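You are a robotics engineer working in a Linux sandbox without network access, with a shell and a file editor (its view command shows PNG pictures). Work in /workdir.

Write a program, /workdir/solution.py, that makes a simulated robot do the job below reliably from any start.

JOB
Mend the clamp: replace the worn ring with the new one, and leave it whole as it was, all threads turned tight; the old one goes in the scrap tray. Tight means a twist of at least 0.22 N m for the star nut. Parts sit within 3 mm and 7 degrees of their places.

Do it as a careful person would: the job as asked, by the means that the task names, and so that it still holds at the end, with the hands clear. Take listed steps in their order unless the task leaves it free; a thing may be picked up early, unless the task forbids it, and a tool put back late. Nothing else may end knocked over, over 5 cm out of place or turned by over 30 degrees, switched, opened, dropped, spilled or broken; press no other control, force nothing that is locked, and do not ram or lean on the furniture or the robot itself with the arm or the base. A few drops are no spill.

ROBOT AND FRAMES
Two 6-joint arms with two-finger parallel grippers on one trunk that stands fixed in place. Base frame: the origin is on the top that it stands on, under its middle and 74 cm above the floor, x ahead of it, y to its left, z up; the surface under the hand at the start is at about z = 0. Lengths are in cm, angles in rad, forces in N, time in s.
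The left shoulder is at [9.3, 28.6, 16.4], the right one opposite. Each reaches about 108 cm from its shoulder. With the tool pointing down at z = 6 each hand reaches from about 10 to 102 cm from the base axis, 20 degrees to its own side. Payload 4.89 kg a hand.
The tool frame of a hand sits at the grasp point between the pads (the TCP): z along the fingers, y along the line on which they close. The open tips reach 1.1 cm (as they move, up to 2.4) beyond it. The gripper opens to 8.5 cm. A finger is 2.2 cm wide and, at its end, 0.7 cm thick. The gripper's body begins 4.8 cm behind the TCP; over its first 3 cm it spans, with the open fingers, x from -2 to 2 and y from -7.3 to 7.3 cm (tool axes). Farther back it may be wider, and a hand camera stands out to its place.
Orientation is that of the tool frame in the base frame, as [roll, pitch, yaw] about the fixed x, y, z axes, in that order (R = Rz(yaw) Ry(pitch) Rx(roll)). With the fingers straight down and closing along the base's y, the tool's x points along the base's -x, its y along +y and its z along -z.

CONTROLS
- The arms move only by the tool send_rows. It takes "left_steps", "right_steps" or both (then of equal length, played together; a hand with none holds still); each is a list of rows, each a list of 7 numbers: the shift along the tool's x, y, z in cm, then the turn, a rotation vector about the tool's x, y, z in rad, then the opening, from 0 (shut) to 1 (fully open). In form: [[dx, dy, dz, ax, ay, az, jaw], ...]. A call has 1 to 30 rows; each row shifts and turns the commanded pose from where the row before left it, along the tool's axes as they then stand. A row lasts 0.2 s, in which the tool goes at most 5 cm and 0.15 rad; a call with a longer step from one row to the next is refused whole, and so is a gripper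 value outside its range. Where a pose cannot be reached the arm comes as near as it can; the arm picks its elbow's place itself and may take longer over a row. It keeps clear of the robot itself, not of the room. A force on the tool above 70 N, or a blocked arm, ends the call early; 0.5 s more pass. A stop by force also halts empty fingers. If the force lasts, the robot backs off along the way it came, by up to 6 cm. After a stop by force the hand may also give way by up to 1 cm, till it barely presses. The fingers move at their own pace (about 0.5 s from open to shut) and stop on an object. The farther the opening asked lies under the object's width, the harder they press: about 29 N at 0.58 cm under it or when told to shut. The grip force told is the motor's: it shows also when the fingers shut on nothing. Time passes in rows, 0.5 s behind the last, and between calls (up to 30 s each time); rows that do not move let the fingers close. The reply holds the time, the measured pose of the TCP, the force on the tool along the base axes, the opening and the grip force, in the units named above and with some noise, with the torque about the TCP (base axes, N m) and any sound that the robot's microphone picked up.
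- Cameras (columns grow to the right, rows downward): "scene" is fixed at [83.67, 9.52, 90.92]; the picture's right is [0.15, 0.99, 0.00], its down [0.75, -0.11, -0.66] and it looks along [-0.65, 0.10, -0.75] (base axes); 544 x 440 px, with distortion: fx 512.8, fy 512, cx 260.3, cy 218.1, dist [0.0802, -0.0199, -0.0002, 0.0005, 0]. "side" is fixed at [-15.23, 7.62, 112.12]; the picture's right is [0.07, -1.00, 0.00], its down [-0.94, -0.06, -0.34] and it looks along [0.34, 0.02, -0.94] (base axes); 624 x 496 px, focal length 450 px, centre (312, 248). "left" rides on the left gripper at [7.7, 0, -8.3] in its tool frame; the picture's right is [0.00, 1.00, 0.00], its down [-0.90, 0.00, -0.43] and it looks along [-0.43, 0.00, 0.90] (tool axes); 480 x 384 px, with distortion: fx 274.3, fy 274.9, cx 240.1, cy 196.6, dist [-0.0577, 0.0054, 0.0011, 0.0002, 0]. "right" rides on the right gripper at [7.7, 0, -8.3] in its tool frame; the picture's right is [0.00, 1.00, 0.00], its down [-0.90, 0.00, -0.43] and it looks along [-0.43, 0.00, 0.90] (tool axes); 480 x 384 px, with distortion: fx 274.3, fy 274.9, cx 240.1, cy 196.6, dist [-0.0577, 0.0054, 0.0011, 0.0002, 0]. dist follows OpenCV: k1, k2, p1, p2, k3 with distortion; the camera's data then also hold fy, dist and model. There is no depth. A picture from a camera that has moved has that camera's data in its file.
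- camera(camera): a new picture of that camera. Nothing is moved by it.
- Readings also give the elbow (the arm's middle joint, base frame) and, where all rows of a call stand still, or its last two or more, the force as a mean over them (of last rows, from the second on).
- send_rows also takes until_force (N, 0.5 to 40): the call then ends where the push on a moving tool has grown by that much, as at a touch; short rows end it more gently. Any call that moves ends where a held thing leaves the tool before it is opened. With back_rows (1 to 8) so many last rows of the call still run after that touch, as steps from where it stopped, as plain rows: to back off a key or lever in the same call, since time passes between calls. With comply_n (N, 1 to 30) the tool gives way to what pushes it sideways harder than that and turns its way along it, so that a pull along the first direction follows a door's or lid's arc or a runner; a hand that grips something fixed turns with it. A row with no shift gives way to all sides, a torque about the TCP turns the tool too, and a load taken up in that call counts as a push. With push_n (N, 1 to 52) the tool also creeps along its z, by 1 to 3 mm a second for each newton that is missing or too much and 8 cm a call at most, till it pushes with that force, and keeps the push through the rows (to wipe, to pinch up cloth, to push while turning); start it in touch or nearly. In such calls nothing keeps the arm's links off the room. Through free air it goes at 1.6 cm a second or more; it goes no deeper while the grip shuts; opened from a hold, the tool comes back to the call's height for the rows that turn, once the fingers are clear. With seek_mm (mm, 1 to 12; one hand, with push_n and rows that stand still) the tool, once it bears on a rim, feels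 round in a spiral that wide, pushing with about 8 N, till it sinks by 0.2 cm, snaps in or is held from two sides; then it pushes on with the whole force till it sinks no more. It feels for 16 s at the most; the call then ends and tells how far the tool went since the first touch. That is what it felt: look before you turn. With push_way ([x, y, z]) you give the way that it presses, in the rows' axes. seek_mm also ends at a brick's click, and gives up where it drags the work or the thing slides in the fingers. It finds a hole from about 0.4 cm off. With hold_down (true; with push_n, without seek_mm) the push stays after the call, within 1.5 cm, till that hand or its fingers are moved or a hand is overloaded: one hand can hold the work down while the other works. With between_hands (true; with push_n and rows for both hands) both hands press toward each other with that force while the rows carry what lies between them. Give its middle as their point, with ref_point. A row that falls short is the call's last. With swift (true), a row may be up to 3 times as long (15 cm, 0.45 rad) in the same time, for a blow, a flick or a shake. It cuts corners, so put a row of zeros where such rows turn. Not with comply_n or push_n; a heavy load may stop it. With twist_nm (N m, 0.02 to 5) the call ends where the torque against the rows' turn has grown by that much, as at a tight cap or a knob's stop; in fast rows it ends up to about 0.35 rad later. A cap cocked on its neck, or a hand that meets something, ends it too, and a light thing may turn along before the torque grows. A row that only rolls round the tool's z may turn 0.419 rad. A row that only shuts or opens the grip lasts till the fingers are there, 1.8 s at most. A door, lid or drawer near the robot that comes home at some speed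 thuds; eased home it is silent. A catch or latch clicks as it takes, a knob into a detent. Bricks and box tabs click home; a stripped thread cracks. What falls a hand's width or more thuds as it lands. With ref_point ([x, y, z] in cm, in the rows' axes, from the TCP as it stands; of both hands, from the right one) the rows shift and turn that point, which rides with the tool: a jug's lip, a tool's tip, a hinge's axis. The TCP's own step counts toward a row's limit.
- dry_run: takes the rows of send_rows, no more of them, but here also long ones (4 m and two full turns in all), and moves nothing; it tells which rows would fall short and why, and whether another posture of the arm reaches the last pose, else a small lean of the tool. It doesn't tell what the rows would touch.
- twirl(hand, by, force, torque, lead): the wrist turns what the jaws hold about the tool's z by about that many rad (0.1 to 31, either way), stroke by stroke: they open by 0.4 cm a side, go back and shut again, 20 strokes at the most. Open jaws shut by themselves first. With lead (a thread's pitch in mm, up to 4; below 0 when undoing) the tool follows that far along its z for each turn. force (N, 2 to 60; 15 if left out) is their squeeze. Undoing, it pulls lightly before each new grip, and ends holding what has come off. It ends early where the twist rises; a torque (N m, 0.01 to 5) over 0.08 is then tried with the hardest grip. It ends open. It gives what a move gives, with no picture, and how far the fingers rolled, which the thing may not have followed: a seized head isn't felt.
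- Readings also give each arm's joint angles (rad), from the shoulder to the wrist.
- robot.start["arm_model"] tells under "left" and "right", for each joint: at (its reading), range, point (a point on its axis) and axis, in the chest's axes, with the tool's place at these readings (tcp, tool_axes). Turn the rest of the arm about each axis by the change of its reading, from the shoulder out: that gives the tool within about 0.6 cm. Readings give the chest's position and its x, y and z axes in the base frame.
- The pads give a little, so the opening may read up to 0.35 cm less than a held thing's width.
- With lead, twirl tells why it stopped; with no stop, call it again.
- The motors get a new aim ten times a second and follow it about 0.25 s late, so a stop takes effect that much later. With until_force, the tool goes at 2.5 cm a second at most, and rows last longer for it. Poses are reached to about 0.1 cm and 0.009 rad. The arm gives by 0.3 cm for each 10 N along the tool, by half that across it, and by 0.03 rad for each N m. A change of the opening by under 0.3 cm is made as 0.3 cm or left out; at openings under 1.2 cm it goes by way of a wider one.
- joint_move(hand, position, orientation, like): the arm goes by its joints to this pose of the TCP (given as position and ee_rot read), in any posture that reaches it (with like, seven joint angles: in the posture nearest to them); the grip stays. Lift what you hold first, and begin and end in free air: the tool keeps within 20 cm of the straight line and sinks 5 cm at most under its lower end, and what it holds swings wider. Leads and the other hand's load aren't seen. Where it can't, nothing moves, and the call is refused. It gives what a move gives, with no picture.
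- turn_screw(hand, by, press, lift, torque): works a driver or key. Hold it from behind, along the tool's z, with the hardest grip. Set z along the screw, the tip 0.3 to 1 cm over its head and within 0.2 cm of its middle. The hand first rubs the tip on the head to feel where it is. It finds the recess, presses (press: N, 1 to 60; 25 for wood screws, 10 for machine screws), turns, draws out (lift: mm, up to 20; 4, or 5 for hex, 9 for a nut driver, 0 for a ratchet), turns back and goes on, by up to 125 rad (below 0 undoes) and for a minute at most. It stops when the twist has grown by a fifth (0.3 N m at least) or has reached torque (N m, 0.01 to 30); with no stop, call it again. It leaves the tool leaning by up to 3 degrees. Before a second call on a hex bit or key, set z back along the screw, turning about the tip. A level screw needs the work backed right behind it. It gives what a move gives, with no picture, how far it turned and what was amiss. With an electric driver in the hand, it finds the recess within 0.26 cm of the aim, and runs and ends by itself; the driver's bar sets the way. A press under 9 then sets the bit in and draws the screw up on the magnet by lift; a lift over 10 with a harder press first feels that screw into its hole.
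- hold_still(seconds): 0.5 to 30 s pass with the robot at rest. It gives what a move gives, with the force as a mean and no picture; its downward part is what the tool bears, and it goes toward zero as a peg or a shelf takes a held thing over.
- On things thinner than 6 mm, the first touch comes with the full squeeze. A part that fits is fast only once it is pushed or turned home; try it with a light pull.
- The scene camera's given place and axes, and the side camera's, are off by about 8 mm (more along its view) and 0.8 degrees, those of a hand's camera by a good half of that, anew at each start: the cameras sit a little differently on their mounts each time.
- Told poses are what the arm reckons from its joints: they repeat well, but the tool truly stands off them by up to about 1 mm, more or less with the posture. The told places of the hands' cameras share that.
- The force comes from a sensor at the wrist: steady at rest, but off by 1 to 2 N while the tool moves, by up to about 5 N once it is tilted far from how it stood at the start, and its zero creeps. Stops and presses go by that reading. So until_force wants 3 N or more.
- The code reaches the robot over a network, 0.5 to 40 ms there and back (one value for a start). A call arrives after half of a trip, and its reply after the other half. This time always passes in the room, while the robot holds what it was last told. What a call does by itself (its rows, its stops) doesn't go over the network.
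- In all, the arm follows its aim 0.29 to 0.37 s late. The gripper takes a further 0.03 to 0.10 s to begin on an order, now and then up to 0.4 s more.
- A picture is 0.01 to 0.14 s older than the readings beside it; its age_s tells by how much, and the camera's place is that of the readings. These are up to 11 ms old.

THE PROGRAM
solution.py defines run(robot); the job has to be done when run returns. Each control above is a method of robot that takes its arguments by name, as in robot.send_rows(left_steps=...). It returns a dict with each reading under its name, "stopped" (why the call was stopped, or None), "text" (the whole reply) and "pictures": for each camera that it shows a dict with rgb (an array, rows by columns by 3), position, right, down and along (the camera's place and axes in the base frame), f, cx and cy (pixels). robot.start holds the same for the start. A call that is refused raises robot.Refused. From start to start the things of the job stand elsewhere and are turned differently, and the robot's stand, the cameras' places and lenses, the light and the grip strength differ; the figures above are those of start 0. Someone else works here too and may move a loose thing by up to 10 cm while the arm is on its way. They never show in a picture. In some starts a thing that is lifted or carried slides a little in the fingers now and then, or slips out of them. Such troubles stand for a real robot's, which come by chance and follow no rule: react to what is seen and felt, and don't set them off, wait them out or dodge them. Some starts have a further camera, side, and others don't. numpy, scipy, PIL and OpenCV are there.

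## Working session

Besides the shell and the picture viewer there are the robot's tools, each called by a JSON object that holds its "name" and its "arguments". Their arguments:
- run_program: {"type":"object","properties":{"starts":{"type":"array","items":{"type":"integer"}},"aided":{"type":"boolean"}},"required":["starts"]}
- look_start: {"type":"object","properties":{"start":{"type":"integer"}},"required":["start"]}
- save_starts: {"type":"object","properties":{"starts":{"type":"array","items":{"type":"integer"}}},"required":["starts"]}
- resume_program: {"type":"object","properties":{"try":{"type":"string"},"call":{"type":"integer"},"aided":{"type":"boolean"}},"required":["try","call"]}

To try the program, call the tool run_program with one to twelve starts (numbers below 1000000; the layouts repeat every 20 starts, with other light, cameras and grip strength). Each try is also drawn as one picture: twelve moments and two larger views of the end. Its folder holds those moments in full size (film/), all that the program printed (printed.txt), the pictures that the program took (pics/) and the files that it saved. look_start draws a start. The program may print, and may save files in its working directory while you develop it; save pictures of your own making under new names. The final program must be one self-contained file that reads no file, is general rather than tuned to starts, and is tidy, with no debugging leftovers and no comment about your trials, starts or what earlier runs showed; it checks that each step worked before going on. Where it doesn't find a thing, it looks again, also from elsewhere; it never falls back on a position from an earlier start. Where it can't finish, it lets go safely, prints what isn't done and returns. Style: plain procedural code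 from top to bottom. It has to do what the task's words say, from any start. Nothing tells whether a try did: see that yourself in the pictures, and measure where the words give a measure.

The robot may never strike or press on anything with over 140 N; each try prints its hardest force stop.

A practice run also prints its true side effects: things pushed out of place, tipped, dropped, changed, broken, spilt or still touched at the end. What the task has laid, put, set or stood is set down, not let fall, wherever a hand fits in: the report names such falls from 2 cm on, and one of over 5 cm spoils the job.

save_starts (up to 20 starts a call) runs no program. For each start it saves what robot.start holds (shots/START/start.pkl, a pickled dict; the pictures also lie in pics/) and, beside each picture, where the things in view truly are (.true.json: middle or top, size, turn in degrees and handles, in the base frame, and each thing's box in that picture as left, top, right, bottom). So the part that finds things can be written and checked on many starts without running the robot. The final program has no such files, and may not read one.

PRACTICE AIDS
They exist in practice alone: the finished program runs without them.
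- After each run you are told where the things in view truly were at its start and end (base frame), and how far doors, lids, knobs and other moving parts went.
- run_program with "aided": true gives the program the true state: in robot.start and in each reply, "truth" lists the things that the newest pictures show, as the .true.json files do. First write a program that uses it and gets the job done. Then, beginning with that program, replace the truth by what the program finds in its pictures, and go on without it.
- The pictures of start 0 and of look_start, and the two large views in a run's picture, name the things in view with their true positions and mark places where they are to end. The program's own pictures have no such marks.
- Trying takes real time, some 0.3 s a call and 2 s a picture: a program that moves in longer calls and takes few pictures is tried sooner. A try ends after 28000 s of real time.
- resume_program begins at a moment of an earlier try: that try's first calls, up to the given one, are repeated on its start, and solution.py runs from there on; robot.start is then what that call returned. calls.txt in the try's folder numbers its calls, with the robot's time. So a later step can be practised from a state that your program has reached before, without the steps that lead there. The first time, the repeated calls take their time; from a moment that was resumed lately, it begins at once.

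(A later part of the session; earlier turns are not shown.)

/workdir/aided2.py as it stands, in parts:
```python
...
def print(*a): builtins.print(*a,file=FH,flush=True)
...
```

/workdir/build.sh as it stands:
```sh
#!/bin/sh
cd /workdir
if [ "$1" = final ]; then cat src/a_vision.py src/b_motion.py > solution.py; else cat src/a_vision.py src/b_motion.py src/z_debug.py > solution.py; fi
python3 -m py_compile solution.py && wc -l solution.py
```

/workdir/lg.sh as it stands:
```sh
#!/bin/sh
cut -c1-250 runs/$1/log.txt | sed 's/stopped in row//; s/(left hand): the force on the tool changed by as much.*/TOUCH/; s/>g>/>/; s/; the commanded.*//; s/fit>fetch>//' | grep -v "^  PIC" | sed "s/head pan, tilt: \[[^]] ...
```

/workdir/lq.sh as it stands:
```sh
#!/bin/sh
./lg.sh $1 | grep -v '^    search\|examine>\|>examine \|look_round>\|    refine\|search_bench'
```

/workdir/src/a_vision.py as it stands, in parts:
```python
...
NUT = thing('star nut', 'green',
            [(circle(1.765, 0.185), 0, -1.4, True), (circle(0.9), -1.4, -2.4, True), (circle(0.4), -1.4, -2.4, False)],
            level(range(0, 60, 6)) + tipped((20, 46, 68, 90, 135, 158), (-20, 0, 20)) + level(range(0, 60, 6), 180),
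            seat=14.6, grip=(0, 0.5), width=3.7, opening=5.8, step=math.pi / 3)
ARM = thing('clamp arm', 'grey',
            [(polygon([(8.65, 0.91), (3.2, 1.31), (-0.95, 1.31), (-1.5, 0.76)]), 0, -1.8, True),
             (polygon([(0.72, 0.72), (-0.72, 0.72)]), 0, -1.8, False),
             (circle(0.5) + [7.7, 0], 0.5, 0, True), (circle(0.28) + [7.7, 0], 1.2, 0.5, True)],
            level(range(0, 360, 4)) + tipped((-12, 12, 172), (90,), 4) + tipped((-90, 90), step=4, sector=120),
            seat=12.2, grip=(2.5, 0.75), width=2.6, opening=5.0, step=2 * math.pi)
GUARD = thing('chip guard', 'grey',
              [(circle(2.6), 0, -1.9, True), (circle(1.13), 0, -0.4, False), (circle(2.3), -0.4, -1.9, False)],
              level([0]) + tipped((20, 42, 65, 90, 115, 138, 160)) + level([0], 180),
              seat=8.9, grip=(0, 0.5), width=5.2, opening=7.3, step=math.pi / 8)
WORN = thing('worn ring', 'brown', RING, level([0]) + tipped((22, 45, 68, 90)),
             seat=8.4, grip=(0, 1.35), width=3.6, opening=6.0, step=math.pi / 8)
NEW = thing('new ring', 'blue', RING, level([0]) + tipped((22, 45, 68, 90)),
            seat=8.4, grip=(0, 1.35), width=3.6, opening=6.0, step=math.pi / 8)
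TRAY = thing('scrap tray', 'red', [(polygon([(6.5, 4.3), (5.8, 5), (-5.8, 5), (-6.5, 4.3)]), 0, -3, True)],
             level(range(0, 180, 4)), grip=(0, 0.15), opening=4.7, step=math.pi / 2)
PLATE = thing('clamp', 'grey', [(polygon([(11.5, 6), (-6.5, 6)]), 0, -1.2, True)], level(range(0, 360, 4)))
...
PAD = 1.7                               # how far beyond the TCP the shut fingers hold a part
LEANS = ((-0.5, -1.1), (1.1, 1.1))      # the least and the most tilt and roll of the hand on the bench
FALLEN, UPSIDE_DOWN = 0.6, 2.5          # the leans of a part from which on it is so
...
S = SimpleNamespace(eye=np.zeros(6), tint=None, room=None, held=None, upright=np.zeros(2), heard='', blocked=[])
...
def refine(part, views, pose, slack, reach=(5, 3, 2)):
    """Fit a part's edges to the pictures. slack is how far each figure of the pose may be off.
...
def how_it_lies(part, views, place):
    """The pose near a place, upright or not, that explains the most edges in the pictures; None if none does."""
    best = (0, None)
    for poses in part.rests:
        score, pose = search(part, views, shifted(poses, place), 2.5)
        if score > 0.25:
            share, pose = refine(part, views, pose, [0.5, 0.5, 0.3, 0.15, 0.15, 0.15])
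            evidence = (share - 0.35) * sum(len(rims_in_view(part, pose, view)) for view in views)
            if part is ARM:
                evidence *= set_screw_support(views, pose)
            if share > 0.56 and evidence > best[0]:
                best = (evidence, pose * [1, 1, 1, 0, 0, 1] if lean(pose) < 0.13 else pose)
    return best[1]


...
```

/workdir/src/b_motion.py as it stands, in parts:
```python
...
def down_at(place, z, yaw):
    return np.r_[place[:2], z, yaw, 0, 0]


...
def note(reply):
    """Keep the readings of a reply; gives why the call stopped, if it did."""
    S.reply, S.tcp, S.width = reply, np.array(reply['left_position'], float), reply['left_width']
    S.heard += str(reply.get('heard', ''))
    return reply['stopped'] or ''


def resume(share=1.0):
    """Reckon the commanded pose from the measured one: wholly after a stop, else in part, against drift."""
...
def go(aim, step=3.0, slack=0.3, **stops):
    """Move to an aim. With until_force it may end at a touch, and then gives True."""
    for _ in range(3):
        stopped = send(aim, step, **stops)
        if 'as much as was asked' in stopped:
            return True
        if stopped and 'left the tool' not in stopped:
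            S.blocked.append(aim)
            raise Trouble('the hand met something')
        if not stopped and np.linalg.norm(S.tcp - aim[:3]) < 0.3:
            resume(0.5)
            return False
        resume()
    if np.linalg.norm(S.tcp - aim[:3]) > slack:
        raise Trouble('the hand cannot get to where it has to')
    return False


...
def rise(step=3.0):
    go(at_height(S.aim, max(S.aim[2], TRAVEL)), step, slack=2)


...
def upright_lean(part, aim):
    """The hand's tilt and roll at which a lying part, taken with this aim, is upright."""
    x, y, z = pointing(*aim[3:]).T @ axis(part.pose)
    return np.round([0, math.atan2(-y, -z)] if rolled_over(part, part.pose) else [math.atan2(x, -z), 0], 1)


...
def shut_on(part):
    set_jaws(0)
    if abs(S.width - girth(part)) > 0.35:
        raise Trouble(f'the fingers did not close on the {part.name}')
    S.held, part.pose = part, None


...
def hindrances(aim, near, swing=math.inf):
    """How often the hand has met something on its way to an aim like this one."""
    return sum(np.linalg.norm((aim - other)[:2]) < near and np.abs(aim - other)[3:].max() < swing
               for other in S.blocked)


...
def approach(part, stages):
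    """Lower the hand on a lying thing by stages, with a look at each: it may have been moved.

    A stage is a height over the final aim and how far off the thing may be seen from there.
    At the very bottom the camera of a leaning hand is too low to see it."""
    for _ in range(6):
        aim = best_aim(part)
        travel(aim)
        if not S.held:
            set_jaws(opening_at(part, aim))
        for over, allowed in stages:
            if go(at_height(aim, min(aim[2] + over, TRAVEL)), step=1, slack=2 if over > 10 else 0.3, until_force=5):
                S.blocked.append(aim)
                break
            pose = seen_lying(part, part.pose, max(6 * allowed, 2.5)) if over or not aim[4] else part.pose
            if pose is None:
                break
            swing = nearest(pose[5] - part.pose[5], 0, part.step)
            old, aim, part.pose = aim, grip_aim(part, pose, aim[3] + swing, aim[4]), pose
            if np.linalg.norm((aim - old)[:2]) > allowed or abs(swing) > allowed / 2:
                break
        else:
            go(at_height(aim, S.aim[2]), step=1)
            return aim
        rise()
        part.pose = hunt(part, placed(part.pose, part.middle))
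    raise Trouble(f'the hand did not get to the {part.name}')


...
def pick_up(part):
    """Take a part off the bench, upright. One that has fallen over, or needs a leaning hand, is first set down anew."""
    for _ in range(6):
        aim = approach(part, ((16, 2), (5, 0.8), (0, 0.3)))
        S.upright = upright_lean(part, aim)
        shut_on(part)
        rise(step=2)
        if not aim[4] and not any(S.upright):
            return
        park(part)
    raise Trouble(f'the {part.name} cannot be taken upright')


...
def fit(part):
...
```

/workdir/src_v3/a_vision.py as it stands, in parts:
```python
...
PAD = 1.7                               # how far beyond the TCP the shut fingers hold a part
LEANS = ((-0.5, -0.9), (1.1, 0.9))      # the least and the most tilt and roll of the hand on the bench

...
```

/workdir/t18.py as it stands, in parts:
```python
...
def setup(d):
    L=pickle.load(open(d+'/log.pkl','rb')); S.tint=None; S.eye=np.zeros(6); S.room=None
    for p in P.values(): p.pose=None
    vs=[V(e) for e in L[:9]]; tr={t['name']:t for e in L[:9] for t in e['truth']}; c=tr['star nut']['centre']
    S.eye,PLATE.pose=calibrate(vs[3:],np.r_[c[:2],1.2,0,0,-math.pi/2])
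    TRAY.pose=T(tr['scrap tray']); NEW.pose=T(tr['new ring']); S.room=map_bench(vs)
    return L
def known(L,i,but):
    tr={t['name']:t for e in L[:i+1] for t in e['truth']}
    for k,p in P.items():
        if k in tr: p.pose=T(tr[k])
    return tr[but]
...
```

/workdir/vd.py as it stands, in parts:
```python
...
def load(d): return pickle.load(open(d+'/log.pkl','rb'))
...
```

```bash
cd /workdir; ./lq.sh 032_start153 | sed -n '/best_aim clamp arm/,$p' | cut -c1-210 | sed -n '10,36p'; echo ......; ./lg.sh 032_start155 | sed -n '/best_aim clamp arm/,$p' | grep -v "^    search" | cut -c1-210 | sed -n '10,110p'
```

```text
pick_up>approach 540.7 [34.61, -12.66, 2.56] F [0.1, -0.6, 0.3] w 5.05  | 
pick_up>shut_on>set_jaws 542.2 [34.6, -12.67, 2.57] F [-0.3, -0.5, 0.4] w 2.59  | 
pick_up>rise>rise 544.5 [34.52, -12.63, 17.99] F [0.0, -0.3, -3.5] w 2.59 IN [-1.07 -0.03  1.09] tilt 0 | 
  dry left hand would fall short: row 8, 9, 10, 11, 12 (row 8: the arm would meet the robot's body; short by 10.4 cm and 0.367 rad; no clear posture reaches
  dry left hand would fall short: row 7, 8, 9, 10, 11, 12 (row 7: the arm would meet the robot's body; short by 0.6 cm and 0.017 rad; no clear posture reach
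  dry left hand would fall short: row 8, 9, 10, 11, 12 (row 8: the arm would meet the robot's body; short by 9.9 cm and 0.367 rad; no clear posture reaches 
  dry left hand would fall short: row 8, 9, 10, 11, 12 (row 8: the arm would meet the robot's body; short by 9.4 cm and 0.332 rad; another posture of the ar
  dry left hand would fall short: row 7, 8, 9, 10, 11, 12 (row 7: the arm would meet the robot's body; short by 0.6 cm and 0.017 rad; no clear posture reach
  dry left hand would fall short: row 7, 8, 9, 10, 11, 12 (row 7: the arm would meet the robot's body; short by 1.3 cm and 0.052 rad; no clear posture reach
  dry left hand would fall short: row 8, 9, 10, 11, 12 (row 8: the arm would meet the robot's body; short by 9.7 cm and 0.332 rad; another posture of the ar
  dry left hand would fall short: row 8, 9, 10, 11, 12 (row 8: the arm would meet the robot's body; short by 10.8 cm and 0.367 rad; another posture of the a
  dry left hand would fall short: row 7, 8, 9, 10, 11, 12 (row 7: the arm would meet the robot's body; short by 2.0 cm and 0.07 rad; no clear posture reache
  dry left hand would fall short: row 7, 8, 9, 10, 11, 12 (row 7: the arm would meet the robot's body; short by 2.6 cm and 0.087 rad; no clear posture reach
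  dry left hand would fall short: row 7, 8, 9, 10, 11 (row 7: the arm would meet the robot's body; short by 9.5 cm and 0.367 rad; no clear posture reaches t
  dry left hand would fall short: row 7, 8, 9, 10, 11 (row 7: the arm would meet the robot's body; short by 8.9 cm and 0.332 rad; another posture of the arm
  dry left hand would fall short: row 7, 8, 9, 10, 11, 12 (row 7: the arm would meet the robot's body; short by 1.4 cm and 0.052 rad; no clear posture reach
  dry left hand would fall short: row 7, 8, 9, 10, 11, 12 (row 7: the arm would meet the robot's body; short by 1.1 cm and 0.035 rad; no clear posture reach
  dry left hand would fall short: row 7, 8, 9, 10, 11 (row 7: the arm would meet the robot's body; short by 8.5 cm and 0.332 rad; no clear posture reaches t
  dry left hand would fall short: row 7, 8, 9, 10, 11, 12 (row 7: the arm would meet the robot's body; short by 0.6 cm and 0.017 rad; no clear posture reach
  dry left hand would fall short: row 5, 6, 7, 8 (row 5: the arm would meet the robot's body; short by 3.6 cm and 0.122 rad; no clear posture reaches the la
  dry left hand would fall short: row 7, 8, 9, 10, 11, 12 (row 7: the arm would meet the robot's body; short by 2.4 cm and 0.087 rad; no clear posture reach
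  dry left hand would fall short: row 7, 8, 9, 10, 11, 12 (row 7: the arm would meet the robot's body; short by 2.0 cm and 0.07 rad; no clear posture reache
  dry left hand would fall short: row 8, 9, 10, 11, 12 (row 8: the arm would meet the robot's body; short by 11.2 cm and 0.367 rad; no clear posture reaches
  dry left hand would fall short: row 4, 5, 6 (row 4: joint 3 at its end (1 is at the shoulder); short by 0.7 cm and 0.157 rad; no clear posture reaches the
  dry left hand would fall short: row 7, 8, 9, 10, 11, 12 (row 7: the arm would meet the robot's body; short by 2.6 cm and 0.087 rad; no clear posture reach
  dry left hand would fall short: row 7, 8, 9, 10, 11, 12 (row 7: the arm would meet the robot's body; short by 3.1 cm and 0.105 rad; no clear posture reach
  dry left hand would fall short: row 7, 8, 9, 10, 11, 12 (row 7: the arm would meet the robot's body; short by 3.2 cm and 0.105 rad; no clear posture reach
......
pick_up>approach 574.2 [34.58, 7.53, 2.53] F [-0.5, 0.2, -0.8] w 5.0  | 
    refine 0.69 [34.56 10.03  1.8 ] [ -0.     0.   -88.54]
  = seen_lying clamp arm [34.56 10.03  1.8  -0.    0.   -1.55] true [ 34.54  10.06   1.8  -89.     0.  ] cpu 1.0
pick_up>approach 576.1 [34.64, 7.47, 2.54] F [-0.5, 0.8, -0.2] w 5.0  | 
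pick_up>shut_on>set_jaws 577.7 [34.62, 7.47, 2.55] F [-0.2, 1.2, 0.6] w 2.58  | 
pick_up>rise>rise 580.0 [34.55, 7.54, 17.97] F [-0.2, 0.2, -3.4] w 2.58 IN [-0.95  0.02  1.07] tilt 1 | 
  dry left hand would fall short: row 6 (row 6: the arm would meet the robot's body; short by 0.6 cm and 0.0 rad; no clear posture reaches the last pose fro
  = free_spot clamp arm (array([12.03, 14.48,  1.31, -1.57,  0.  , -1.56]), array([ 9.59, 11.95,  2.68, -1.56,  0.  , -1.1 ])) true [ 34.54  10.16  17.2  -89.     1.  ] cpu 5.9
pick_up>park>travel 587.7 [22.54, 13.04, 19.89] F [0.3, 0.5, -2.9] w 2.58 IN [-0.94 -0.05  0.99] tilt 0 | 
pick_up>park>travel 590.4 [9.57, 12.01, 18.03] F [0.3, 2.0, -2.5] w 2.58 IN [-1.02 -0.05  1.06] tilt 63 | 
pick_up>park>set_down 595.7 [9.59, 12.01, 6.74] F [-0.2, 0.9, -2.5] w 2.58 IN [-1.02  0.02  1.  ] tilt 63 | 
fetch>pick_up>park>set_down>feel_down 599.3 [9.63, 11.96, 3.0] F [-0.9, 1.4, -2.7] w 2.58 IN [-0.98 -0.01  1.08] tilt 63 |  15 TOUCH
fetch>pick_up>park>set_down>feel_down 600.3 [9.59, 12.04, 2.98] F [-0.1, 1.0, -2.1] w 2.58 IN [-0.96 -0.02  1.01] tilt 63 | 
fetch>pick_up>park>set_down>release>set_jaws 601.9 [9.61, 12.03, 3.1] F [1.0, 2.8, 5.2] w 3.13  | 
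pick_up>park>set_down 604.8 [6.99, 11.95, 4.29] F [-0.6, 2.4, -0.2] w 3.16  | 
pick_up>park>set_down 605.9 [6.93, 12.0, 8.62] F [-0.9, 1.9, -0.1] w 3.16  | 
fetch>pick_up>park>rise>rise 607.4 [6.9, 12.01, 17.98] F [0.3, 1.3, 0.2] w 3.16  | 
  dry left hand would fall short: row 4, 5, 6, 7, 8, 9, 10 (row 4: the arm would meet the robot's body; short by 0.6 cm and 0.262 rad; another posture of th
  dry left hand would fall short: row 4, 5, 6, 7, 8, 9, 10 (row 4: the arm would meet the robot's body; short by 0.8 cm and 0.262 rad; another posture of th
  dry left hand would fall short: row 4, 5, 6, 7, 8, 9, 10 (row 4: the arm would meet the robot's body; short by 0.9 cm and 0.262 rad; another posture of th
  dry left hand would fall short: row 4, 5, 6, 7, 8, 9, 10 (row 4: the arm would meet the robot's body; short by 1.0 cm and 0.279 rad; another posture of th
  dry left hand would fall short: row 4, 5, 6, 7, 8, 9, 10 (row 4: the arm would meet the robot's body; short by 1.2 cm and 0.279 rad; another posture of th
  dry left hand would fall short: row 4, 5, 6, 7, 8, 9, 10 (row 4: the arm would meet the robot's body; short by 1.3 cm and 0.297 rad; another posture of th
  dry left hand would fall short: row 4, 5, 6, 7, 8, 9, 10 (row 4: the arm would meet the robot's body; short by 1.4 cm and 0.297 rad; another posture of th
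  dry left hand would fall short: row 4, 5, 6, 7, 8, 9, 10 (row 4: the arm would meet the robot's body; short by 1.6 cm and 0.297 rad; another posture of th
  dry left hand would fall short: row 4, 5, 6, 7, 8, 9, 10 (row 4: the arm would meet the robot's body; short by 1.7 cm and 0.314 rad; another posture of th
  dry left hand would fall short: row 4, 5, 6, 7, 8, 9, 10 (row 4: the arm would meet the robot's body; short by 1.9 cm and 0.314 rad; another posture of th
park>hunt>g>examine>set_jaws 610.6 [6.9, 12.0, 17.96] F [-0.4, 1.6, -0.4] w 8.47  | 
g>hunt>examine>travel 614.1 [22.56, 12.94, 19.04] F [-0.7, 0.3, -0.6] w 8.47  | 
park>hunt>g>examine 615.0 [22.57, 12.94, 19.02] F [-0.6, 0.3, -0.4] w 8.47  | 
g>hunt>examine>travel 618.3 [22.52, 12.97, 18.99] F [-0.5, 0.8, -0.4] w 8.47  | 
park>hunt>g>examine 619.2 [22.52, 12.97, 18.99] F [-0.6, 0.6, 0.1] w 8.47  | 
g>hunt>examine>travel 622.5 [22.51, 12.97, 19.01] F [-0.4, -0.3, 0.4] w 8.47  | 
park>hunt>g>examine 623.4 [22.49, 12.97, 19.0] F [-0.5, -0.2, 0.5] w 8.47  | 
    refine 0.76 [13.89 14.4   1.8 ] [ -0.79  -0.25 -90.56]
    refine 0.53 [14.01 14.57  3.35] [ -5.14  12.63 -91.44]
    refine 0.76 [13.89 14.4   1.78] [ -2.08  -0.22 -90.6 ]
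    refine 0.81 [13.87 14.4   0.  ] [178.94   0.   -90.68]
    refine 0.38 [10.82  8.64  1.21] [-81.11   2.58  92.26]
    refine 0.30 [14.59 14.22  1.08] [-92.3    6.34 -92.1 ]
    refine 0.21 [12.58  8.26  1.43] [91.3  -2.47 94.98]
    refine 0.29 [10.4  14.43  1.12] [ 90.22 -14.32 -85.22]
    refine 0.44 [13.97 14.51  3.36] [ -2.51  -3.94 -90.9 ]
  = examine clamp arm [13.89 14.4   1.8  -0.   -0.   -1.58] true [ 13.86  14.46   1.8  -91.     0.  ] cpu 12.9
  = hunt clamp arm [13.89 14.4   1.8  -0.   -0.   -1.58] true [ 13.86  14.46   1.8  -91.     0.  ] cpu 12.9
  = best_aim clamp arm [13.86 10.94  2.56 -1.58  0.6   0.  ] true [ 13.86  14.46   1.8  -91.     0.  ] cpu 0.0
pick_up>approach>travel 641.5 [13.92, 10.91, 18.01] F [0.8, 0.8, 0.3] w 8.47  | 
pick_up>approach>set_jaws 642.8 [13.86, 10.96, 18.0] F [1.1, 1.3, 0.2] w 3.6  | 
pick_up>approach 643.7 [13.86, 10.96, 18.0] F [1.3, 1.3, 0.6] w 3.6  | 
    refine 0.89 [13.98 14.51  1.8 ] [  0.    0.  -90.6]
  = seen_lying clamp arm [13.98 14.51  1.8   0.    0.   -1.58] true [ 13.86  14.46   1.8  -91.     0.  ] cpu 3.0
pick_up>approach 651.6 [13.96, 10.99, 7.54] F [0.4, 1.5, -0.1] w 3.6  | 
    refine 0.74 [13.93 14.51  1.8 ] [ -0.     0.   -90.66]
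  = seen_lying clamp arm [13.93 14.51  1.8  -0.    0.   -1.58] true [ 13.86  14.46   1.8  -91.     0.  ] cpu 0.8
pick_up>approach 655.2 [13.9, 11.04, 3.04] F [0.7, 0.4, 0.6] w 3.6  |  5 TOUCH
pick_up>approach 656.2 [13.91, 11.05, 3.04] F [0.7, 0.7, 0.5] w 3.6  | 
fetch>pick_up>approach>rise>rise 657.9 [13.86, 11.18, 18.01] F [0.0, 0.0, -0.8] w 3.6  | 
approach>hunt>g>examine>set_jaws 659.6 [13.94, 11.12, 17.98] F [0.5, 0.5, -0.5] w 8.53  | 
g>hunt>examine>travel 662.7 [13.89, 10.93, 18.99] F [0.2, 0.6, -1.1] w 8.53  | 
approach>hunt>g>examine 663.6 [13.91, 10.94, 18.99] F [0.1, 0.1, -1.4] w 8.53  | 
g>hunt>examine>travel 667.0 [13.91, 10.94, 18.97] F [-0.9, -0.1, -0.3] w 8.53  | 
approach>hunt>g>examine 667.9 [13.91, 10.94, 18.97] F [-1.2, 0.3, -0.3] w 8.53  | 
g>hunt>examine>travel 671.2 [13.91, 10.95, 19.0] F [-0.5, 0.6, -0.4] w 8.53  | 
approach>hunt>g>examine 672.1 [13.91, 10.95, 19.0] F [-0.5, 0.3, -0.5] w 8.53  | 
    refine 0.74 [13.89 14.51  1.78] [ 10.76  -0.97 -90.67]
    refine 0.53 [13.6  14.65  3.56] [ 10.1   14.18 -88.32]
    refine 0.59 [13.88 14.55  1.88] [ 10.54  -6.32 -91.84]
    refine 0.77 [14.23 14.48  0.03] [190.74  -0.7  -90.67]
    refine 0.43 [16.44  9.86  0.49] [-85.42  -0.3   91.63]
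    refine 0.32 [16.7   7.59  1.36] [-90.05   1.04 119.86]
    refine 0.42 [17.06 12.61  0.84] [-86.26   2.9  -93.09]
    refine 0.48 [16.62  6.46  0.72] [90.97  0.1  87.19]
    refine 0.31 [17.98  8.29  1.37] [ 90.02  -2.29 121.39]
    refine 0.55 [16.07 17.02  0.87] [ 82.82   4.21 -86.97]
    refine 0.44 [13.65 14.55  3.01] [ 11.22   0.25 -90.21]
  = examine clamp arm [13.89 14.51  1.78  0.19 -0.02 -1.58] true [ 13.86  14.46   1.8  -91.     0.  ] cpu 13.3
  = hunt clamp arm [13.89 14.51  1.78  0.19 -0.02 -1.58] true [ 13.86  14.46   1.8  -91.     0.  ] cpu 13.3
  = best_aim clamp arm [14.04 12.    2.59 -1.58  0.    0.  ] true [ 13.86  14.46   1.8  -91.     0.  ] cpu 0.0
pick_up>approach>travel 689.8 [14.05, 11.92, 18.04] F [-0.6, 0.0, -0.1] w 8.53  | 
pick_up>approach>set_jaws 691.3 [14.04, 11.94, 18.05] F [-0.4, 0.2, 0.1] w 3.6  | 
pick_up>approach 692.2 [14.1, 12.01, 18.04] F [-0.9, 0.8, 0.5] w 3.6  | 
    refine 0.65 [13.88 14.52  1.78] [ 10.76  -0.97 -90.89]
  = seen_lying clamp arm [13.88 14.52  1.78  0.19 -0.02 -1.59] true [ 13.86  14.46   1.8  -91.     0.  ] cpu 3.0
pick_up>approach 700.0 [14.02, 12.04, 7.58] F [-0.1, 0.0, -0.2] w 3.6  | 
    refine 0.61 [13.87 14.52  1.78] [ 10.76  -0.97 -90.8 ]
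  = seen_lying clamp arm [13.87 14.52  1.78  0.19 -0.02 -1.58] true [ 13.86  14.46   1.8  -91.     0.  ] cpu 1.0
pick_up>approach 703.6 [14.08, 11.97, 3.72] F [-0.5, 0.5, 0.0] w 3.6  |  5 TOUCH
pick_up>approach 704.6 [14.08, 11.98, 3.73] F [-0.9, 0.8, -0.3] w 3.6  | 
fetch>pick_up>approach>rise>rise 706.3 [14.13, 12.02, 17.98] F [-0.6, 0.3, -0.4] w 3.6  | 
approach>hunt>g>examine>set_jaws 708.0 [14.15, 12.0, 17.98] F [-0.7, 0.3, -0.5] w 8.53  | 
g>hunt>examine>travel 710.1 [13.91, 10.93, 18.95] F [0.0, 0.5, 0.0] w 8.53  | 
approach>hunt>g>examine 711.0 [13.91, 10.92, 18.96] F [0.0, 0.7, 0.1] w 8.53  | 
g>hunt>examine>travel 714.3 [13.9, 10.94, 18.97] F [-0.3, 0.8, 0.0] w 8.53  | 
approach>hunt>g>examine 715.2 [13.91, 10.94, 19.04] F [-0.6, 0.3, 0.1] w 8.53  | 
g>hunt>examine>travel 718.6 [13.91, 10.94, 19.03] F [-0.1, -0.3, -0.3] w 8.53  | 
approach>hunt>g>examine 719.5 [13.91, 10.94, 19.03] F [-0.4, 0.0, 0.0] w 8.53  | 
    refine 0.73 [13.9  14.51  1.84] [ 10.23  -0.88 -90.72]
    refine 0.49 [13.62 14.62  3.46] [ 10.36   9.58 -89.02]
    refine 0.61 [13.89 14.53  1.94] [  9.66  -5.72 -91.95]
    refine 0.70 [13.93 14.5   0.09] [-179.09   -0.3   -90.75]
    refine 0.47 [16.49  7.64  0.71] [-85.61   1.95  91.5 ]
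```

```bash
cd /workdir && ./lq.sh 032_start140 | sed -n '/best_aim clamp arm/,$p' | grep "free_spot\|= hunt\|best_aim\|TOUCH" | cut -c1-210 | head -20; grep -n "1008.2\|1009.7" runs/031_start155/calls.txt; grep -n " 607.4\| 610.6" runs/032_start155/calls.txt; cat t9.py | head -20; grep "calibrate\|search_bench" runs/031_start155/log.txt | head -3 | cut -c1-300
```

```text
  = best_aim clamp arm [10.57 10.03  2.55 -1.56  0.    0.  ] true [ 10.5   12.56   1.8  -90.     0.  ] cpu 0.0
  = free_spot clamp arm (array([  4.51, -16.04,   1.31,  -1.57,   0.  ,  -2.36]), array([  3.13, -18.19,   2.68,  -2.36,   0.  ,   1.1 ])) true [ 10.6   12.56  17.2  -90.     0.  ] cpu 6.4
fetch>pick_up>park>set_down>feel_down 516.2 [3.12, -18.27, 2.96] F [0.4, 0.5, -1.5] w 2.6 IN [-1.1   0.    1.02] tilt 63 |  16 TOUCH
  = hunt clamp arm [  3.16 -14.41   2.04   0.     0.    -2.41] true [   2.95  -14.42    1.8  -138.      0.  ] cpu 9.5
  = best_aim clamp arm [  1.91 -15.54   2.6   -2.41  -0.5    0.  ] true [   2.95  -14.42    1.8  -138.      0.  ] cpu 0.1
  = free_spot clamp arm (array([  4.51, -16.04,   1.31,  -1.57,   0.  ,  -2.36]), array([  3.13, -18.19,   2.68,  -2.36,   0.  ,   1.1 ])) true [   2.95  -14.42   17.2  -138.      0.  ] cpu 6.3
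fetch>pick_up>park>set_down>feel_down 600.0 [3.07, -18.2, 3.27] F [0.5, -0.1, -1.4] w 2.6 IN [-1.26 -0.02  2.01] tilt 66 |  15 TOUCH
  = hunt clamp arm [  4.2  -14.93   1.82   0.    -0.    -2.8 ] true [   4.07  -14.84    1.8  -161.      0.  ] cpu 9.3
  = best_aim clamp arm [  1.36 -15.92   2.59  -2.8    0.3    0.  ] true [   4.07  -14.84    1.8  -161.      0.  ] cpu 0.1
  = free_spot clamp arm (array([  1.51, -16.04,   1.31,  -1.57,   0.  ,  -1.56]), array([  2.09, -18.54,   2.68,  -1.56,   0.  ,   1.1 ])) true [   4.07  -14.84   17.2  -161.      0.  ] cpu 7.9
fetch>pick_up>park>set_down>feel_down 691.1 [2.16, -18.61, 2.95] F [-0.1, -0.6, -1.6] w 2.6 IN [-0.79 -0.08  0.93] tilt 64 |  16 TOUCH
  = hunt clamp arm [ -1.09 -16.37   1.88   0.     0.    -1.55] true [ -1.06 -16.34   1.8  -89.     0.  ] cpu 12.7
  = hunt clamp arm [ -1.11 -16.38   1.82  -0.     0.    -1.55] true [ -1.06 -16.34   1.8  -89.     0.  ] cpu 364.9
  = hunt clamp arm [ -1.1  -16.37   1.84   0.     0.    -1.55] true [ -1.06 -16.34   1.8  -89.     0.  ] cpu 13.5
  = hunt clamp arm [ -1.09 -16.37   1.84   0.     0.    -1.55] true [ -1.06 -16.34   1.8  -89.     0.  ] cpu 13.8
  = hunt clamp arm [ -1.1  -16.37   1.88   0.13  -0.01  -1.55] true [ -1.06 -16.34   1.8  -89.     0.  ] cpu 12.7
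  = hunt clamp arm [ -1.1  -16.37   0.07   3.14   0.    -1.55] true [ -1.06 -16.34   1.8  -89.     0.  ] cpu 13.2
480:480 1008.2 s send_rows
481:481 1009.7 s send_rows
482:482 1009.7 s camera
1008:1008 2148.1 s dry_run
229:229 607.4 s send_rows
230:230 607.4 s dry_run
262:262 610.6 s send_rows
import pickle,time,sys,glob
from multiprocessing import Pool
exec(open('src/a_vision.py').read()); exec(open('src/b_motion.py').read())
cv2.setNumThreads(1)
np.set_printoptions(precision=2,suppress=True,linewidth=200)
P={'star nut':NUT,'clamp arm':ARM,'chip guard':GUARD,'new ring':NEW,'worn ring':WORN,'scrap tray':TRAY}
st=pickle.load(open('shots/0/start.pkl','rb'))
o,A=camera_pose(st['pictures']['left']); R=Rotation.from_euler('xyz',st['left_ee_rot']).as_matrix()
S.mount_place=R.T@(o-st['left_position']); S.mount_axes=R.T@A
def V(e): return make_view(e['pic'],np.array(e['read']['left_position']),e['read']['left_width'])
def T(t):
    p=P[t['name']]; y=math.radians(t['yaw']); c=np.array(t['centre'],float)
    if p is ARM: return np.r_[c+[-3.56*math.cos(y),-3.56*math.sin(y),0.3],0,0,y]
    return np.r_[c+[0,0,p.height/2],0,0,y]
def one(d):
    out=[]; L=pickle.load(open(d+'/log.pkl','rb')); S.tint=None; S.eye=np.zeros(6); S.room=None; t0=time.time()
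    vs=[V(e) for e in L[:9]]; tr={t['name']:t for e in L[:9] for t in e['truth']}
    PLATE.pose=find_clamp(vs[:3]); f=calibrate(vs[3:],PLATE.pose); S.eye,PLATE.pose=f
    out.append(('clamp',d,*(PLATE.pose[:2]-tr['star nut']['centre'][:2]),time.time()-t0)); t0=time.time()
    for p in (TRAY,NEW):
  = calibrate  (array([-0.1 ,  0.11, -1.38,  0.  , -0.  , -0.  ]), array([22.52, 12.98,  1.2 ,  0.  ,  0.  , -1.56])) true  cpu 2.1
  = search_bench scrap tray [(0.9768120765686035, array([ 21.75, -11.  ,   3.  ,   0.  ,   0.  ,   1.61])), (0.499459309237486, array([21.75, -8.5 ,  3.  ,  0.  ,  0.  ,  1.61]))] true [ 21.5 -11.    3.  -90.    0. ] cpu 29.7
  = search_bench new ring [(0.8738642682631811, array([6.75, 6.75, 1.35, 0.  , 0.  , 0.  ])), (0.0458803238438069, array([-8.  , 13.75,  1.35,  0.  ,  0.  ,  0.  ]))] true [  6.8    6.9    1.38 162.     0.  ] cpu 0.9
```

```bash
cd /workdir && python3 - <<'E'
a=open('src/a_vision.py').read(); b=open('src/b_motion.py').read()
def rep(s,o,n):
    assert s.count(o)==1,(o,s.count(o)); return s.replace(o,n)
a=rep(a,"LEANS = ((-0.5, -1.1), (1.1, 1.1))","LEANS = ((-0.5, -0.9), (1.1, 0.9))")
a=rep(a,"refine(part, views, pose, [0.5, 0.5, 0.3, 0.15, 0.15, 0.15])","refine(part, views, pose, [0.5, 0.5, 0.3, 0.02 if part is ARM else 0.15, 0.15, 0.15])")
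open('src/a_vision.py','w').write(a); open('src/b_motion.py','w').write(b)
E
cat > mkstate.py <<'E'
from t18 import *
d,i=sys.argv[1],int(sys.argv[2]); L=setup(d); known(L,i,'clamp arm'); ARM.pose=None
st=dict(S={k:getattr(S,k) for k in ('eye','tint','room','mount_place','mount_axes')},P={p.name:p.pose for p in (PLATE,TRAY,NUT,GUARD,WORN,NEW)})
st['S'].update(pivot=np.array([6,42,16.4]),offset=13.79)
pickle.dump(st,open('state.pkl','wb')); print(st['P'])
E
cat > src/x_resume.py <<'E'

# ---- resume hook
def _run(robot):
    st = pickle.load(open('/workdir/state.pkl', 'rb')); S.__dict__.update(st['S'])
    for p in (PLATE, TRAY, NUT, GUARD, WORN, NEW): p.pose = st['P'][p.name]
    S.robot, S.aim, S.axes = robot, np.zeros(6), np.eye(3)
    note(robot.start); resume(); S.jaw = S.width; S.mishap = S.tcp
    go(down_at(S.aim, 18, S.aim[3]), slack=2)
    try: fit(ARM); print('fitted')
    except Trouble as t: print(t)
E
python3 -c "
import pickle;s=pickle.load(open('shots/15/start.pkl','rb'));print(s['arm_model']['left']['point'][:2],s['chest position'])"
python3 mkstate.py runs/031_start155 76; ./build.sh && cat src/x_resume.py >> solution.py
```

```text
[[6.0, 42.0, 0.0], [11.1, 29.18, 0.0]] [0.01, -0.0, 16.4]
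{'clamp': array([22.52, 12.98,  1.2 ,  0.  ,  0.  , -1.56]), 'scrap tray': array([ 21.5 , -11.  ,   3.  ,   0.  ,   0.  ,  -1.57]), 'star nut': array([31.6 , 28.  ,  2.4 ,  0.  ,  0.  ,  1.54]), 'chip guard': array([22.5 , 13.  ,  8.95,  0.  ,  0.  , -1.57]), 'worn ring': array([ 21.5 , -10.9 ,   1.78,   0.  ,   0.  ,  -1.57]), 'new ring': array([22.5 , 13.  ,  8.38,  0.  ,  0.  , -1.08])}
1230 solution.py
```

{"name": "resume_program", "arguments": {"try": "031_start155", "call": 480, "aided": true}}

```text
start 155: the program ran to its end; ended at 1310 s after 189 calls; force stops 0; side effects: none; picture: runs/033_start155/film.png
truly, at the start (base frame, cm): new ring middle [6.8, 6.9, 0.7], turned 162.0 degrees; clamp arm middle [22.5, 9.4, 11.9], turned -90.0 degrees; chip guard middle [22.5, 13.0, 8.0], turned -90.0 degrees; star nut middle [22.5, 13.0, 13.4], turned -90.0 degrees; swing scrap top [21.5, -11.0, 0.4], turned -90.0 degrees; leaflet middle [50.1, 5.7, 13.3], turned -96.0 degrees; scrap tray middle [21.5, -11.0, 1.5], turned -90.0 degrees
truly, at the end (base frame, cm): new ring middle [22.5, 13.0, 7.7], turned -62.0 degrees; clamp arm middle [22.6, 9.4, 11.9], turned -90.0 degrees; chip guard middle [22.5, 13.0, 8.0], turned -90.0 degrees; star nut middle [31.6, 28.0, 1.2], turned 88.0 degrees; worn ring middle [21.5, -10.9, 1.1], turned -90.0 degrees; swing scrap top [21.5, -11.0, 0.4], turned -90.0 degrees; leaflet middle [50.1, 5.7, 13.3], turned -96.0 degrees; scrap tray middle [21.5, -11.0, 1.5], turned -90.0 degrees
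fitted
```

```bash
cd /workdir; ./lq.sh 033_start155 | grep -v "  dry" | grep "free_spot\|= hunt\|best_aim\|TOUCH\|shut_on\|held_off\|release" | cut -c1-210 | head -40
```

```text
  = hunt clamp arm [ 7.98 13.27  0.2   3.15 -0.14 -1.58] true [  7.96  13.26   1.3  -91.   172.  ] cpu 94.4
  = best_aim clamp arm [ 7.96 10.93  3.19 -1.58  0.    0.  ] true [  7.96  13.26   1.3  -91.   172.  ] cpu 0.0
_run>pick_up>shut_on>set_jaws 1138.1 [8.01, 10.9, 3.18] F [-0.3, 0.7, 2.0] w 2.58  | 
  = free_spot clamp arm (array([12.02, 14.48,  1.31, -1.57,  0.  , -1.56]), array([ 9.77, 11.95,  2.97, -1.56,  0.  , -0.9 ])) true [  8.06  13.26  16.   -91.   174.  ] cpu 6.2
fetch>pick_up>park>set_down>feel_down 1157.9 [9.75, 11.94, 3.02] F [-0.1, 1.0, -1.7] w 2.58 IN [-1.16  0.03  2.32] tilt 128 |  16 TOUCH
fetch>pick_up>park>set_down>release>set_jaws 1160.5 [9.75, 11.96, 3.11] F [-1.4, 1.6, 3.9] w 3.13  | 
  = hunt clamp arm [11.81 14.14  1.51 -1.59  0.07 -1.69] true [ 11.53  14.23   1.6  -97.    90.  ] cpu 14.0
  = best_aim clamp arm [10.57 11.77  3.64 -1.69  0.    0.  ] true [ 11.53  14.23   1.6  -97.    90.  ] cpu 0.0
_run>pick_up>shut_on>set_jaws 1213.0 [10.65, 11.95, 3.65] F [1.2, 0.8, 1.4] w 1.8  | 
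  = free_spot clamp arm (array([10.52, 12.98,  3.56, -0.  ,  0.21, -1.56]), array([ 9.22, 10.71,  3.17, -1.56,  0.  , -0.9 ])) true [ 11.53  14.43  15.8  -97.    90.  ] cpu 6.1
fetch>pick_up>park>set_down>feel_down 1232.6 [9.25, 10.73, 3.39] F [-0.3, 1.8, -1.6] w 1.8 IN [-1.06  0.63  2.73] tilt 38 |  16 TOUCH
fetch>pick_up>park>set_down>release>set_jaws 1235.2 [9.25, 10.72, 3.43] F [-0.4, 1.4, 0.4] w 2.45  | 
  = hunt clamp arm [10.32 13.05  1.81 -0.    0.   -1.45] true [ 10.33  13.24   1.8  -84.     0.  ] cpu 14.5
  = best_aim clamp arm [10.62 10.57  2.56 -1.45  0.    0.  ] true [ 10.33  13.24   1.8  -84.     0.  ] cpu 0.0
_run>pick_up>shut_on>set_jaws 1292.2 [10.71, 10.77, 2.52] F [0.0, -0.3, -0.1] w 2.58  | 
  = held_offset clamp arm [ 0.    2.52 -0.66] true [ 22.6   12.96  17.3  -90.     0.  ] cpu 1.1
run>_run>fit>slide_on>feel_down 1300.7 [22.48, 10.51, 14.36] F [0.5, 1.4, -3.6] w 2.58 IN [-1.11  0.    1.06] tilt 0 |  9 TOUCH
<module>>run>_run>fit>release>set_jaws 1307.1 [22.45, 10.43, 12.69] F [0.2, 0.4, -0.1] w 5.03  | 
```

```bash
cd /workdir && python3 - <<'E'
b=open('src/b_motion.py').read()
def rep(s,o,n):
    assert s.count(o)==1,(o,s.count(o)); return s.replace(o,n)
b=rep(b,'''                S.blocked.append(aim)
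                break
            pose = seen_lying''','''                S.blocked.append(aim)
                if S.tcp[2] < aim[2] + (1.3 if hindrances(aim, 0.6, 0.6) > 1 else 0.6):
                    return aim
                break
            pose = seen_lying''')
b=rep(b,'''    At the very bottom the camera of a leaning hand is too low to see it."""''','''    At the very bottom the camera of a leaning hand is too low to see it.
    In a cramped place the fingertips may bear on something a little short of the aim; that has to do."""''')
b=rep(b,'''    """Take a part off the bench, upright. One that has fallen over, or needs a leaning hand, is first set down anew."""
    for _ in range(6):
        aim = approach(part, ((16, 2), (5, 0.8), (0, 0.3)))
        S.upright = upright_lean(part, aim)
        shut_on(part)
        rise(step=2)
        if not aim[4] and not any(S.upright):
            return
''','''    """Take a part off the bench, upright. One that has fallen over, or gives no good grip, is first set down anew."""
    for _ in range(6):
        aim = approach(part, ((16, 2), (5, 0.8), (0, 0.3)))
        S.upright = upright_lean(part, aim)
        well_held = not aim[4] and not any(S.upright) and S.tcp[2] < aim[2] + 0.4
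        shut_on(part)
        rise(step=2)
        if well_held:
            return
''')
open('src/b_motion.py','w').write(b)
E
python3 - <<'E'
import pickle
L=pickle.load(open('/workdir/runs/032_start155/log.pkl','rb'))
print([ (i,e['read']['clock']) for i,e in enumerate(L) if 560<e['read']['clock']<630])
E
python3 mkstate.py runs/032_start155 35; ./build.sh && cat src/x_resume.py >> solution.py
```

```text
[(35, 562.2), (36, 570.4), (37, 574.2), (38, 615.0), (39, 619.2), (40, 623.4)]
{'clamp': array([22.52, 12.98,  1.2 ,  0.  ,  0.  , -1.56]), 'scrap tray': array([ 21.5 , -11.  ,   3.  ,   0.  ,   0.  ,  -1.57]), 'star nut': array([31.6 , 28.  ,  2.4 ,  0.  ,  0.  ,  1.57]), 'chip guard': array([22.5 , 13.  ,  8.95,  0.  ,  0.  , -2.95]), 'worn ring': array([ 21.6 , -10.8 ,   1.78,   0.  ,   0.  ,  -1.57]), 'new ring': array([22.5 , 13.  ,  8.38,  0.  ,  0.  , -1.27])}
1234 solution.py
```

{"name": "resume_program", "arguments": {"try": "032_start155", "call": 229, "aided": true}}

```text
start 155: the program ran to its end; ended at 829 s after 96 calls; force stops 0; side effects: none; picture: runs/034_start155/film.png
truly, at the start (base frame, cm): new ring middle [6.8, 6.9, 0.7], turned 162.0 degrees; clamp arm middle [22.5, 9.4, 11.9], turned -90.0 degrees; chip guard middle [22.5, 13.0, 8.0], turned -90.0 degrees; star nut middle [22.5, 13.0, 13.4], turned -90.0 degrees; swing scrap top [21.5, -11.0, 0.4], turned -90.0 degrees; leaflet middle [50.1, 5.7, 13.3], turned -96.0 degrees; scrap tray middle [21.5, -11.0, 1.5], turned -90.0 degrees
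truly, at the end (base frame, cm): new ring middle [22.5, 13.0, 7.7], turned -73.0 degrees; clamp arm middle [22.6, 9.4, 11.9], turned -89.0 degrees; chip guard middle [22.5, 13.0, 8.0], turned -169.0 degrees; star nut middle [31.6, 28.0, 1.2], turned 90.0 degrees; worn ring middle [21.6, -10.8, 1.1], turned -90.0 degrees; swing scrap top [21.5, -11.0, 0.4], turned -90.0 degrees; leaflet middle [50.1, 5.7, 13.3], turned -96.0 degrees; scrap tray middle [21.5, -11.0, 1.5], turned -90.0 degrees
fitted
```

```bash
cd /workdir; ./lq.sh 034_start155 | grep -v "  dry" | grep "free_spot\|= hunt\|best_aim\|TOUCH\|shut_on\|held_off\|release\|pick_up>rise" | cut -c1-210 | head -40
```

```text
  = hunt clamp arm [13.89 14.51  1.79  0.   -0.   -1.58] true [ 13.86  14.46   1.8  -91.     0.  ] cpu 96.3
  = best_aim clamp arm [13.85 11.05  2.56 -1.58  0.6   0.  ] true [ 13.86  14.46   1.8  -91.     0.  ] cpu 0.0
_run>pick_up>approach 735.8 [13.86, 10.99, 2.99] F [0.9, 0.8, 1.3] w 3.6  |  6 TOUCH
_run>pick_up>shut_on>set_jaws 738.4 [13.9, 10.99, 3.01] F [0.1, 0.2, 0.5] w 2.58  | 
_run>pick_up>rise 740.6 [13.89, 11.06, 18.0] F [-0.4, 1.0, -3.5] w 2.58 IN [-0.9   0.01  1.2 ] tilt 0 | 
  = free_spot clamp arm (array([34.52, 14.48,  1.8 ,  0.  ,  0.  , -1.56]), array([34.56, 11.02,  2.56, -1.56,  0.6 ,  0.  ])) true [ 13.96  14.56  16.8  -91.     0.  ] cpu 5.6
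fetch>pick_up>park>set_down>feel_down 758.9 [34.59, 11.12, 3.1] F [0.3, 0.4, -1.8] w 2.58 IN [-0.92  0.01  1.31] tilt 0 |  15 TOUCH
fetch>pick_up>park>set_down>release>set_jaws 760.8 [34.6, 11.13, 3.11] F [0.6, 1.0, 1.0] w 5.03  | 
  = hunt clamp arm [34.51 14.7   1.82 -0.   -0.   -1.55] true [ 34.6   14.66   1.8  -90.     0.  ] cpu 13.8
  = best_aim clamp arm [34.56 12.2   2.57 -1.55  0.    0.  ] true [ 34.6   14.66   1.8  -90.     0.  ] cpu 0.0
_run>pick_up>shut_on>set_jaws 811.6 [34.59, 12.2, 2.47] F [-0.3, 0.1, 0.6] w 2.58  | 
_run>pick_up>rise 813.9 [34.56, 12.24, 18.06] F [-0.3, 0.0, -3.2] w 2.58 IN [-1.14  0.02  0.96] tilt 0 | 
  = held_offset clamp arm [-0.02  2.51 -0.66] true [ 22.6   12.96  17.3  -90.     0.  ] cpu 1.2
run>_run>fit>slide_on>feel_down 820.3 [22.53, 10.53, 14.24] F [0.0, 0.5, -2.5] w 2.58 IN [-1.13  0.05  0.94] tilt 0 |  9 TOUCH
<module>>run>_run>fit>release>set_jaws 826.7 [22.57, 10.49, 13.1] F [-0.9, 0.4, -0.1] w 5.03  | 
```

```bash
cd /workdir && for r in 032_start140 032_start155 032_start153 032_start158; do echo == $r; ./lg.sh $r | grep "= hunt\|None true\|left the tool\|clear_right" | grep -v "clamp arm" | cut -c1-200 | head -12; done; python3 - <<'E'
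import pickle
L=pickle.load(open('/workdir/runs/032_start140/log.pkl','rb'))
print({k:v for k,v in L[1]['read'].items() if k.startswith('right')})
E
```

```text
== 032_start140
survey>clear_right_hand 8.3 [33.97, 26.96, 35.96] F [0.4, -0.4, 0.1] w 8.52  | 
survey>clear_right_hand 11.8 [33.97, 26.96, 35.96] F [0.3, -0.1, 0.3] w 8.52  | 
== 032_start155
survey>clear_right_hand 8.3 [33.98, 26.99, 36.0] F [1.1, 0.2, -0.1] w 8.53  | 
survey>clear_right_hand 11.8 [33.98, 27.0, 36.0] F [1.0, 0.1, -0.4] w 8.53  | 
  = hunt new ring [10.49 12.89  1.47  0.    0.   -0.  ] true [ 10.5   12.9    1.38 -71.     0.  ] cpu 2.0
  = hunt chip guard [39.62 43.25  1.85 -0.   -0.   -0.12] true [ 39.6   43.2    1.95 -87.     0.  ] cpu 4.1
== 032_start153
survey>clear_right_hand 8.2 [33.99, 26.97, 36.04] F [0.6, -0.4, -0.2] w 8.53  | 
survey>clear_right_hand 11.7 [34.0, 26.98, 36.04] F [0.7, -0.5, 0.0] w 8.53  | 
  = hunt new ring [34.66 -2.52  1.44  0.    0.    0.  ] true [34.6  -2.5   1.38 56.    0.  ] cpu 2.0
pick_up>rise>rise 787.6 [3.48, 12.81, 10.19] F [-1.3, 0.2, -0.5] w 0.0 IN [-0.98 -0.05  8.69] tilt 0 |  5 (left hand): the held thing left the tool
== 032_start158
survey>clear_right_hand 6.9 [33.99, 27.06, 36.05] F [0.3, 0.0, 0.3] w 8.53  | 
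survey>clear_right_hand 10.3 [33.99, 27.06, 36.05] F [0.5, -0.1, 0.3] w 8.53  | 
  = hunt new ring [34.53 16.86  1.42  0.    0.   -0.03] true [34.5  16.8   1.38 44.    0.  ] cpu 2.1
  = examine new ring None true [37.2  21.8   1.38 51.    0.  ] cpu 1.1
  = hunt new ring [37.28 21.81  1.35  0.    0.   -0.  ] true [37.2  21.8   1.38 51.    0.  ] cpu 11.2
pick_up>rise>rise 916.7 [34.62, 30.03, 10.21] F [0.1, -0.6, -0.3] w 0.0 IN [-1.19  0.03  8.71] tilt 0 |  5 (left hand): the held thing left the tool
{'right_position': [35.94, -17.82, 94.86], 'right_ee_rot': [-0.017, 1.463, -0.016], 'right_force': [2.5, 0.0, -2.9], 'right_torque': [-0.01, -0.34, 0.05], 'right_width': 8.52, 'right_grip_force': 0.0, 'right_joint angles': [0.763, -0.199, 0.0, 1.101, 2.621, 2.327, -0.105], 'right_elbow': [-0.5, -47.3, 58.1]}
```

View /workdir/runs/032_start158/film.png

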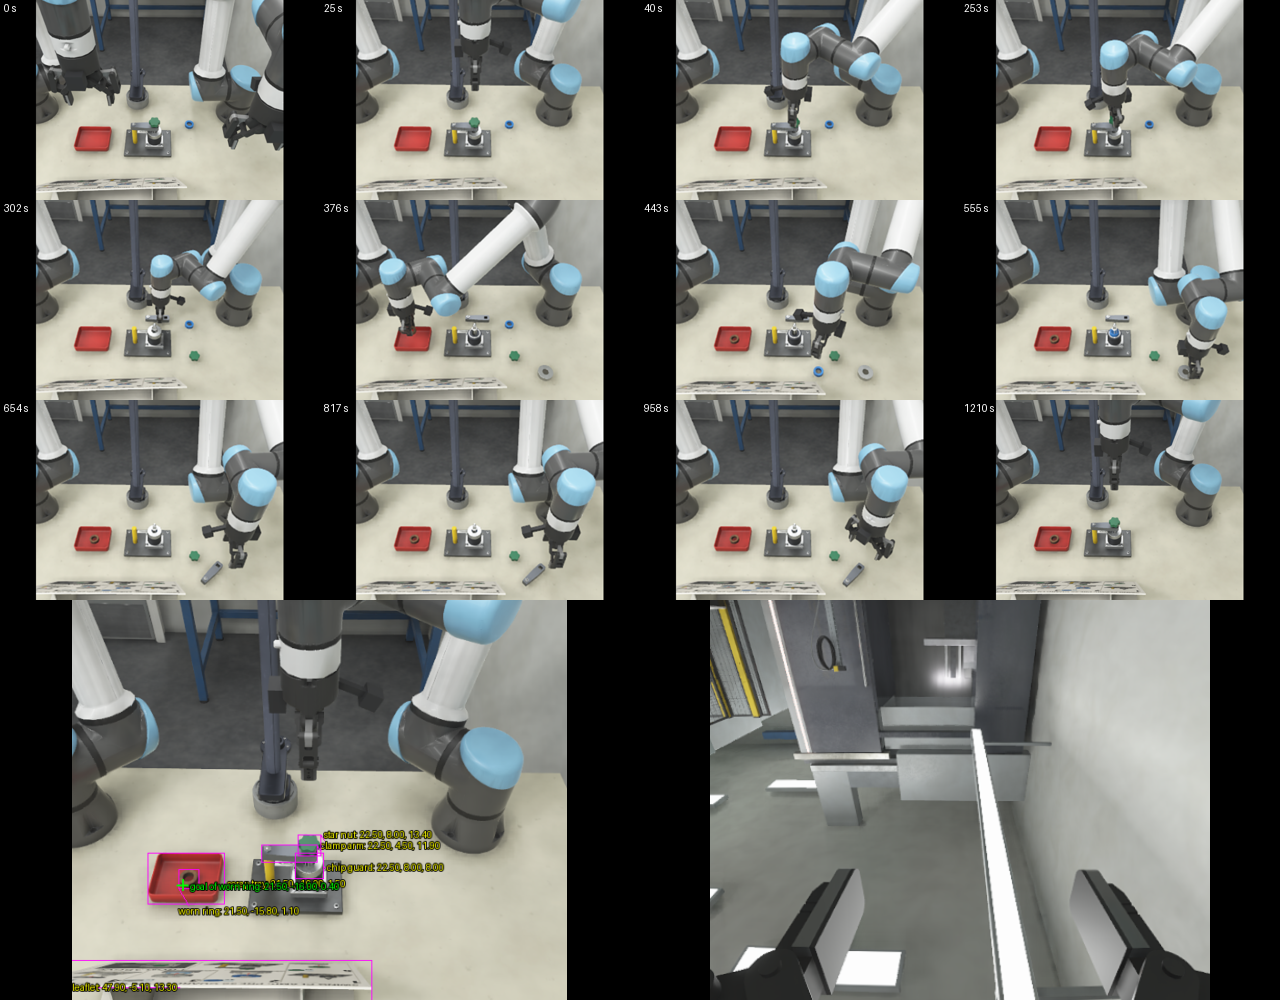

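```bash
cd /workdir && ./build.sh && rm -rf src_v4 && cp -r src src_v4
```

```text
1234 solution.py
```

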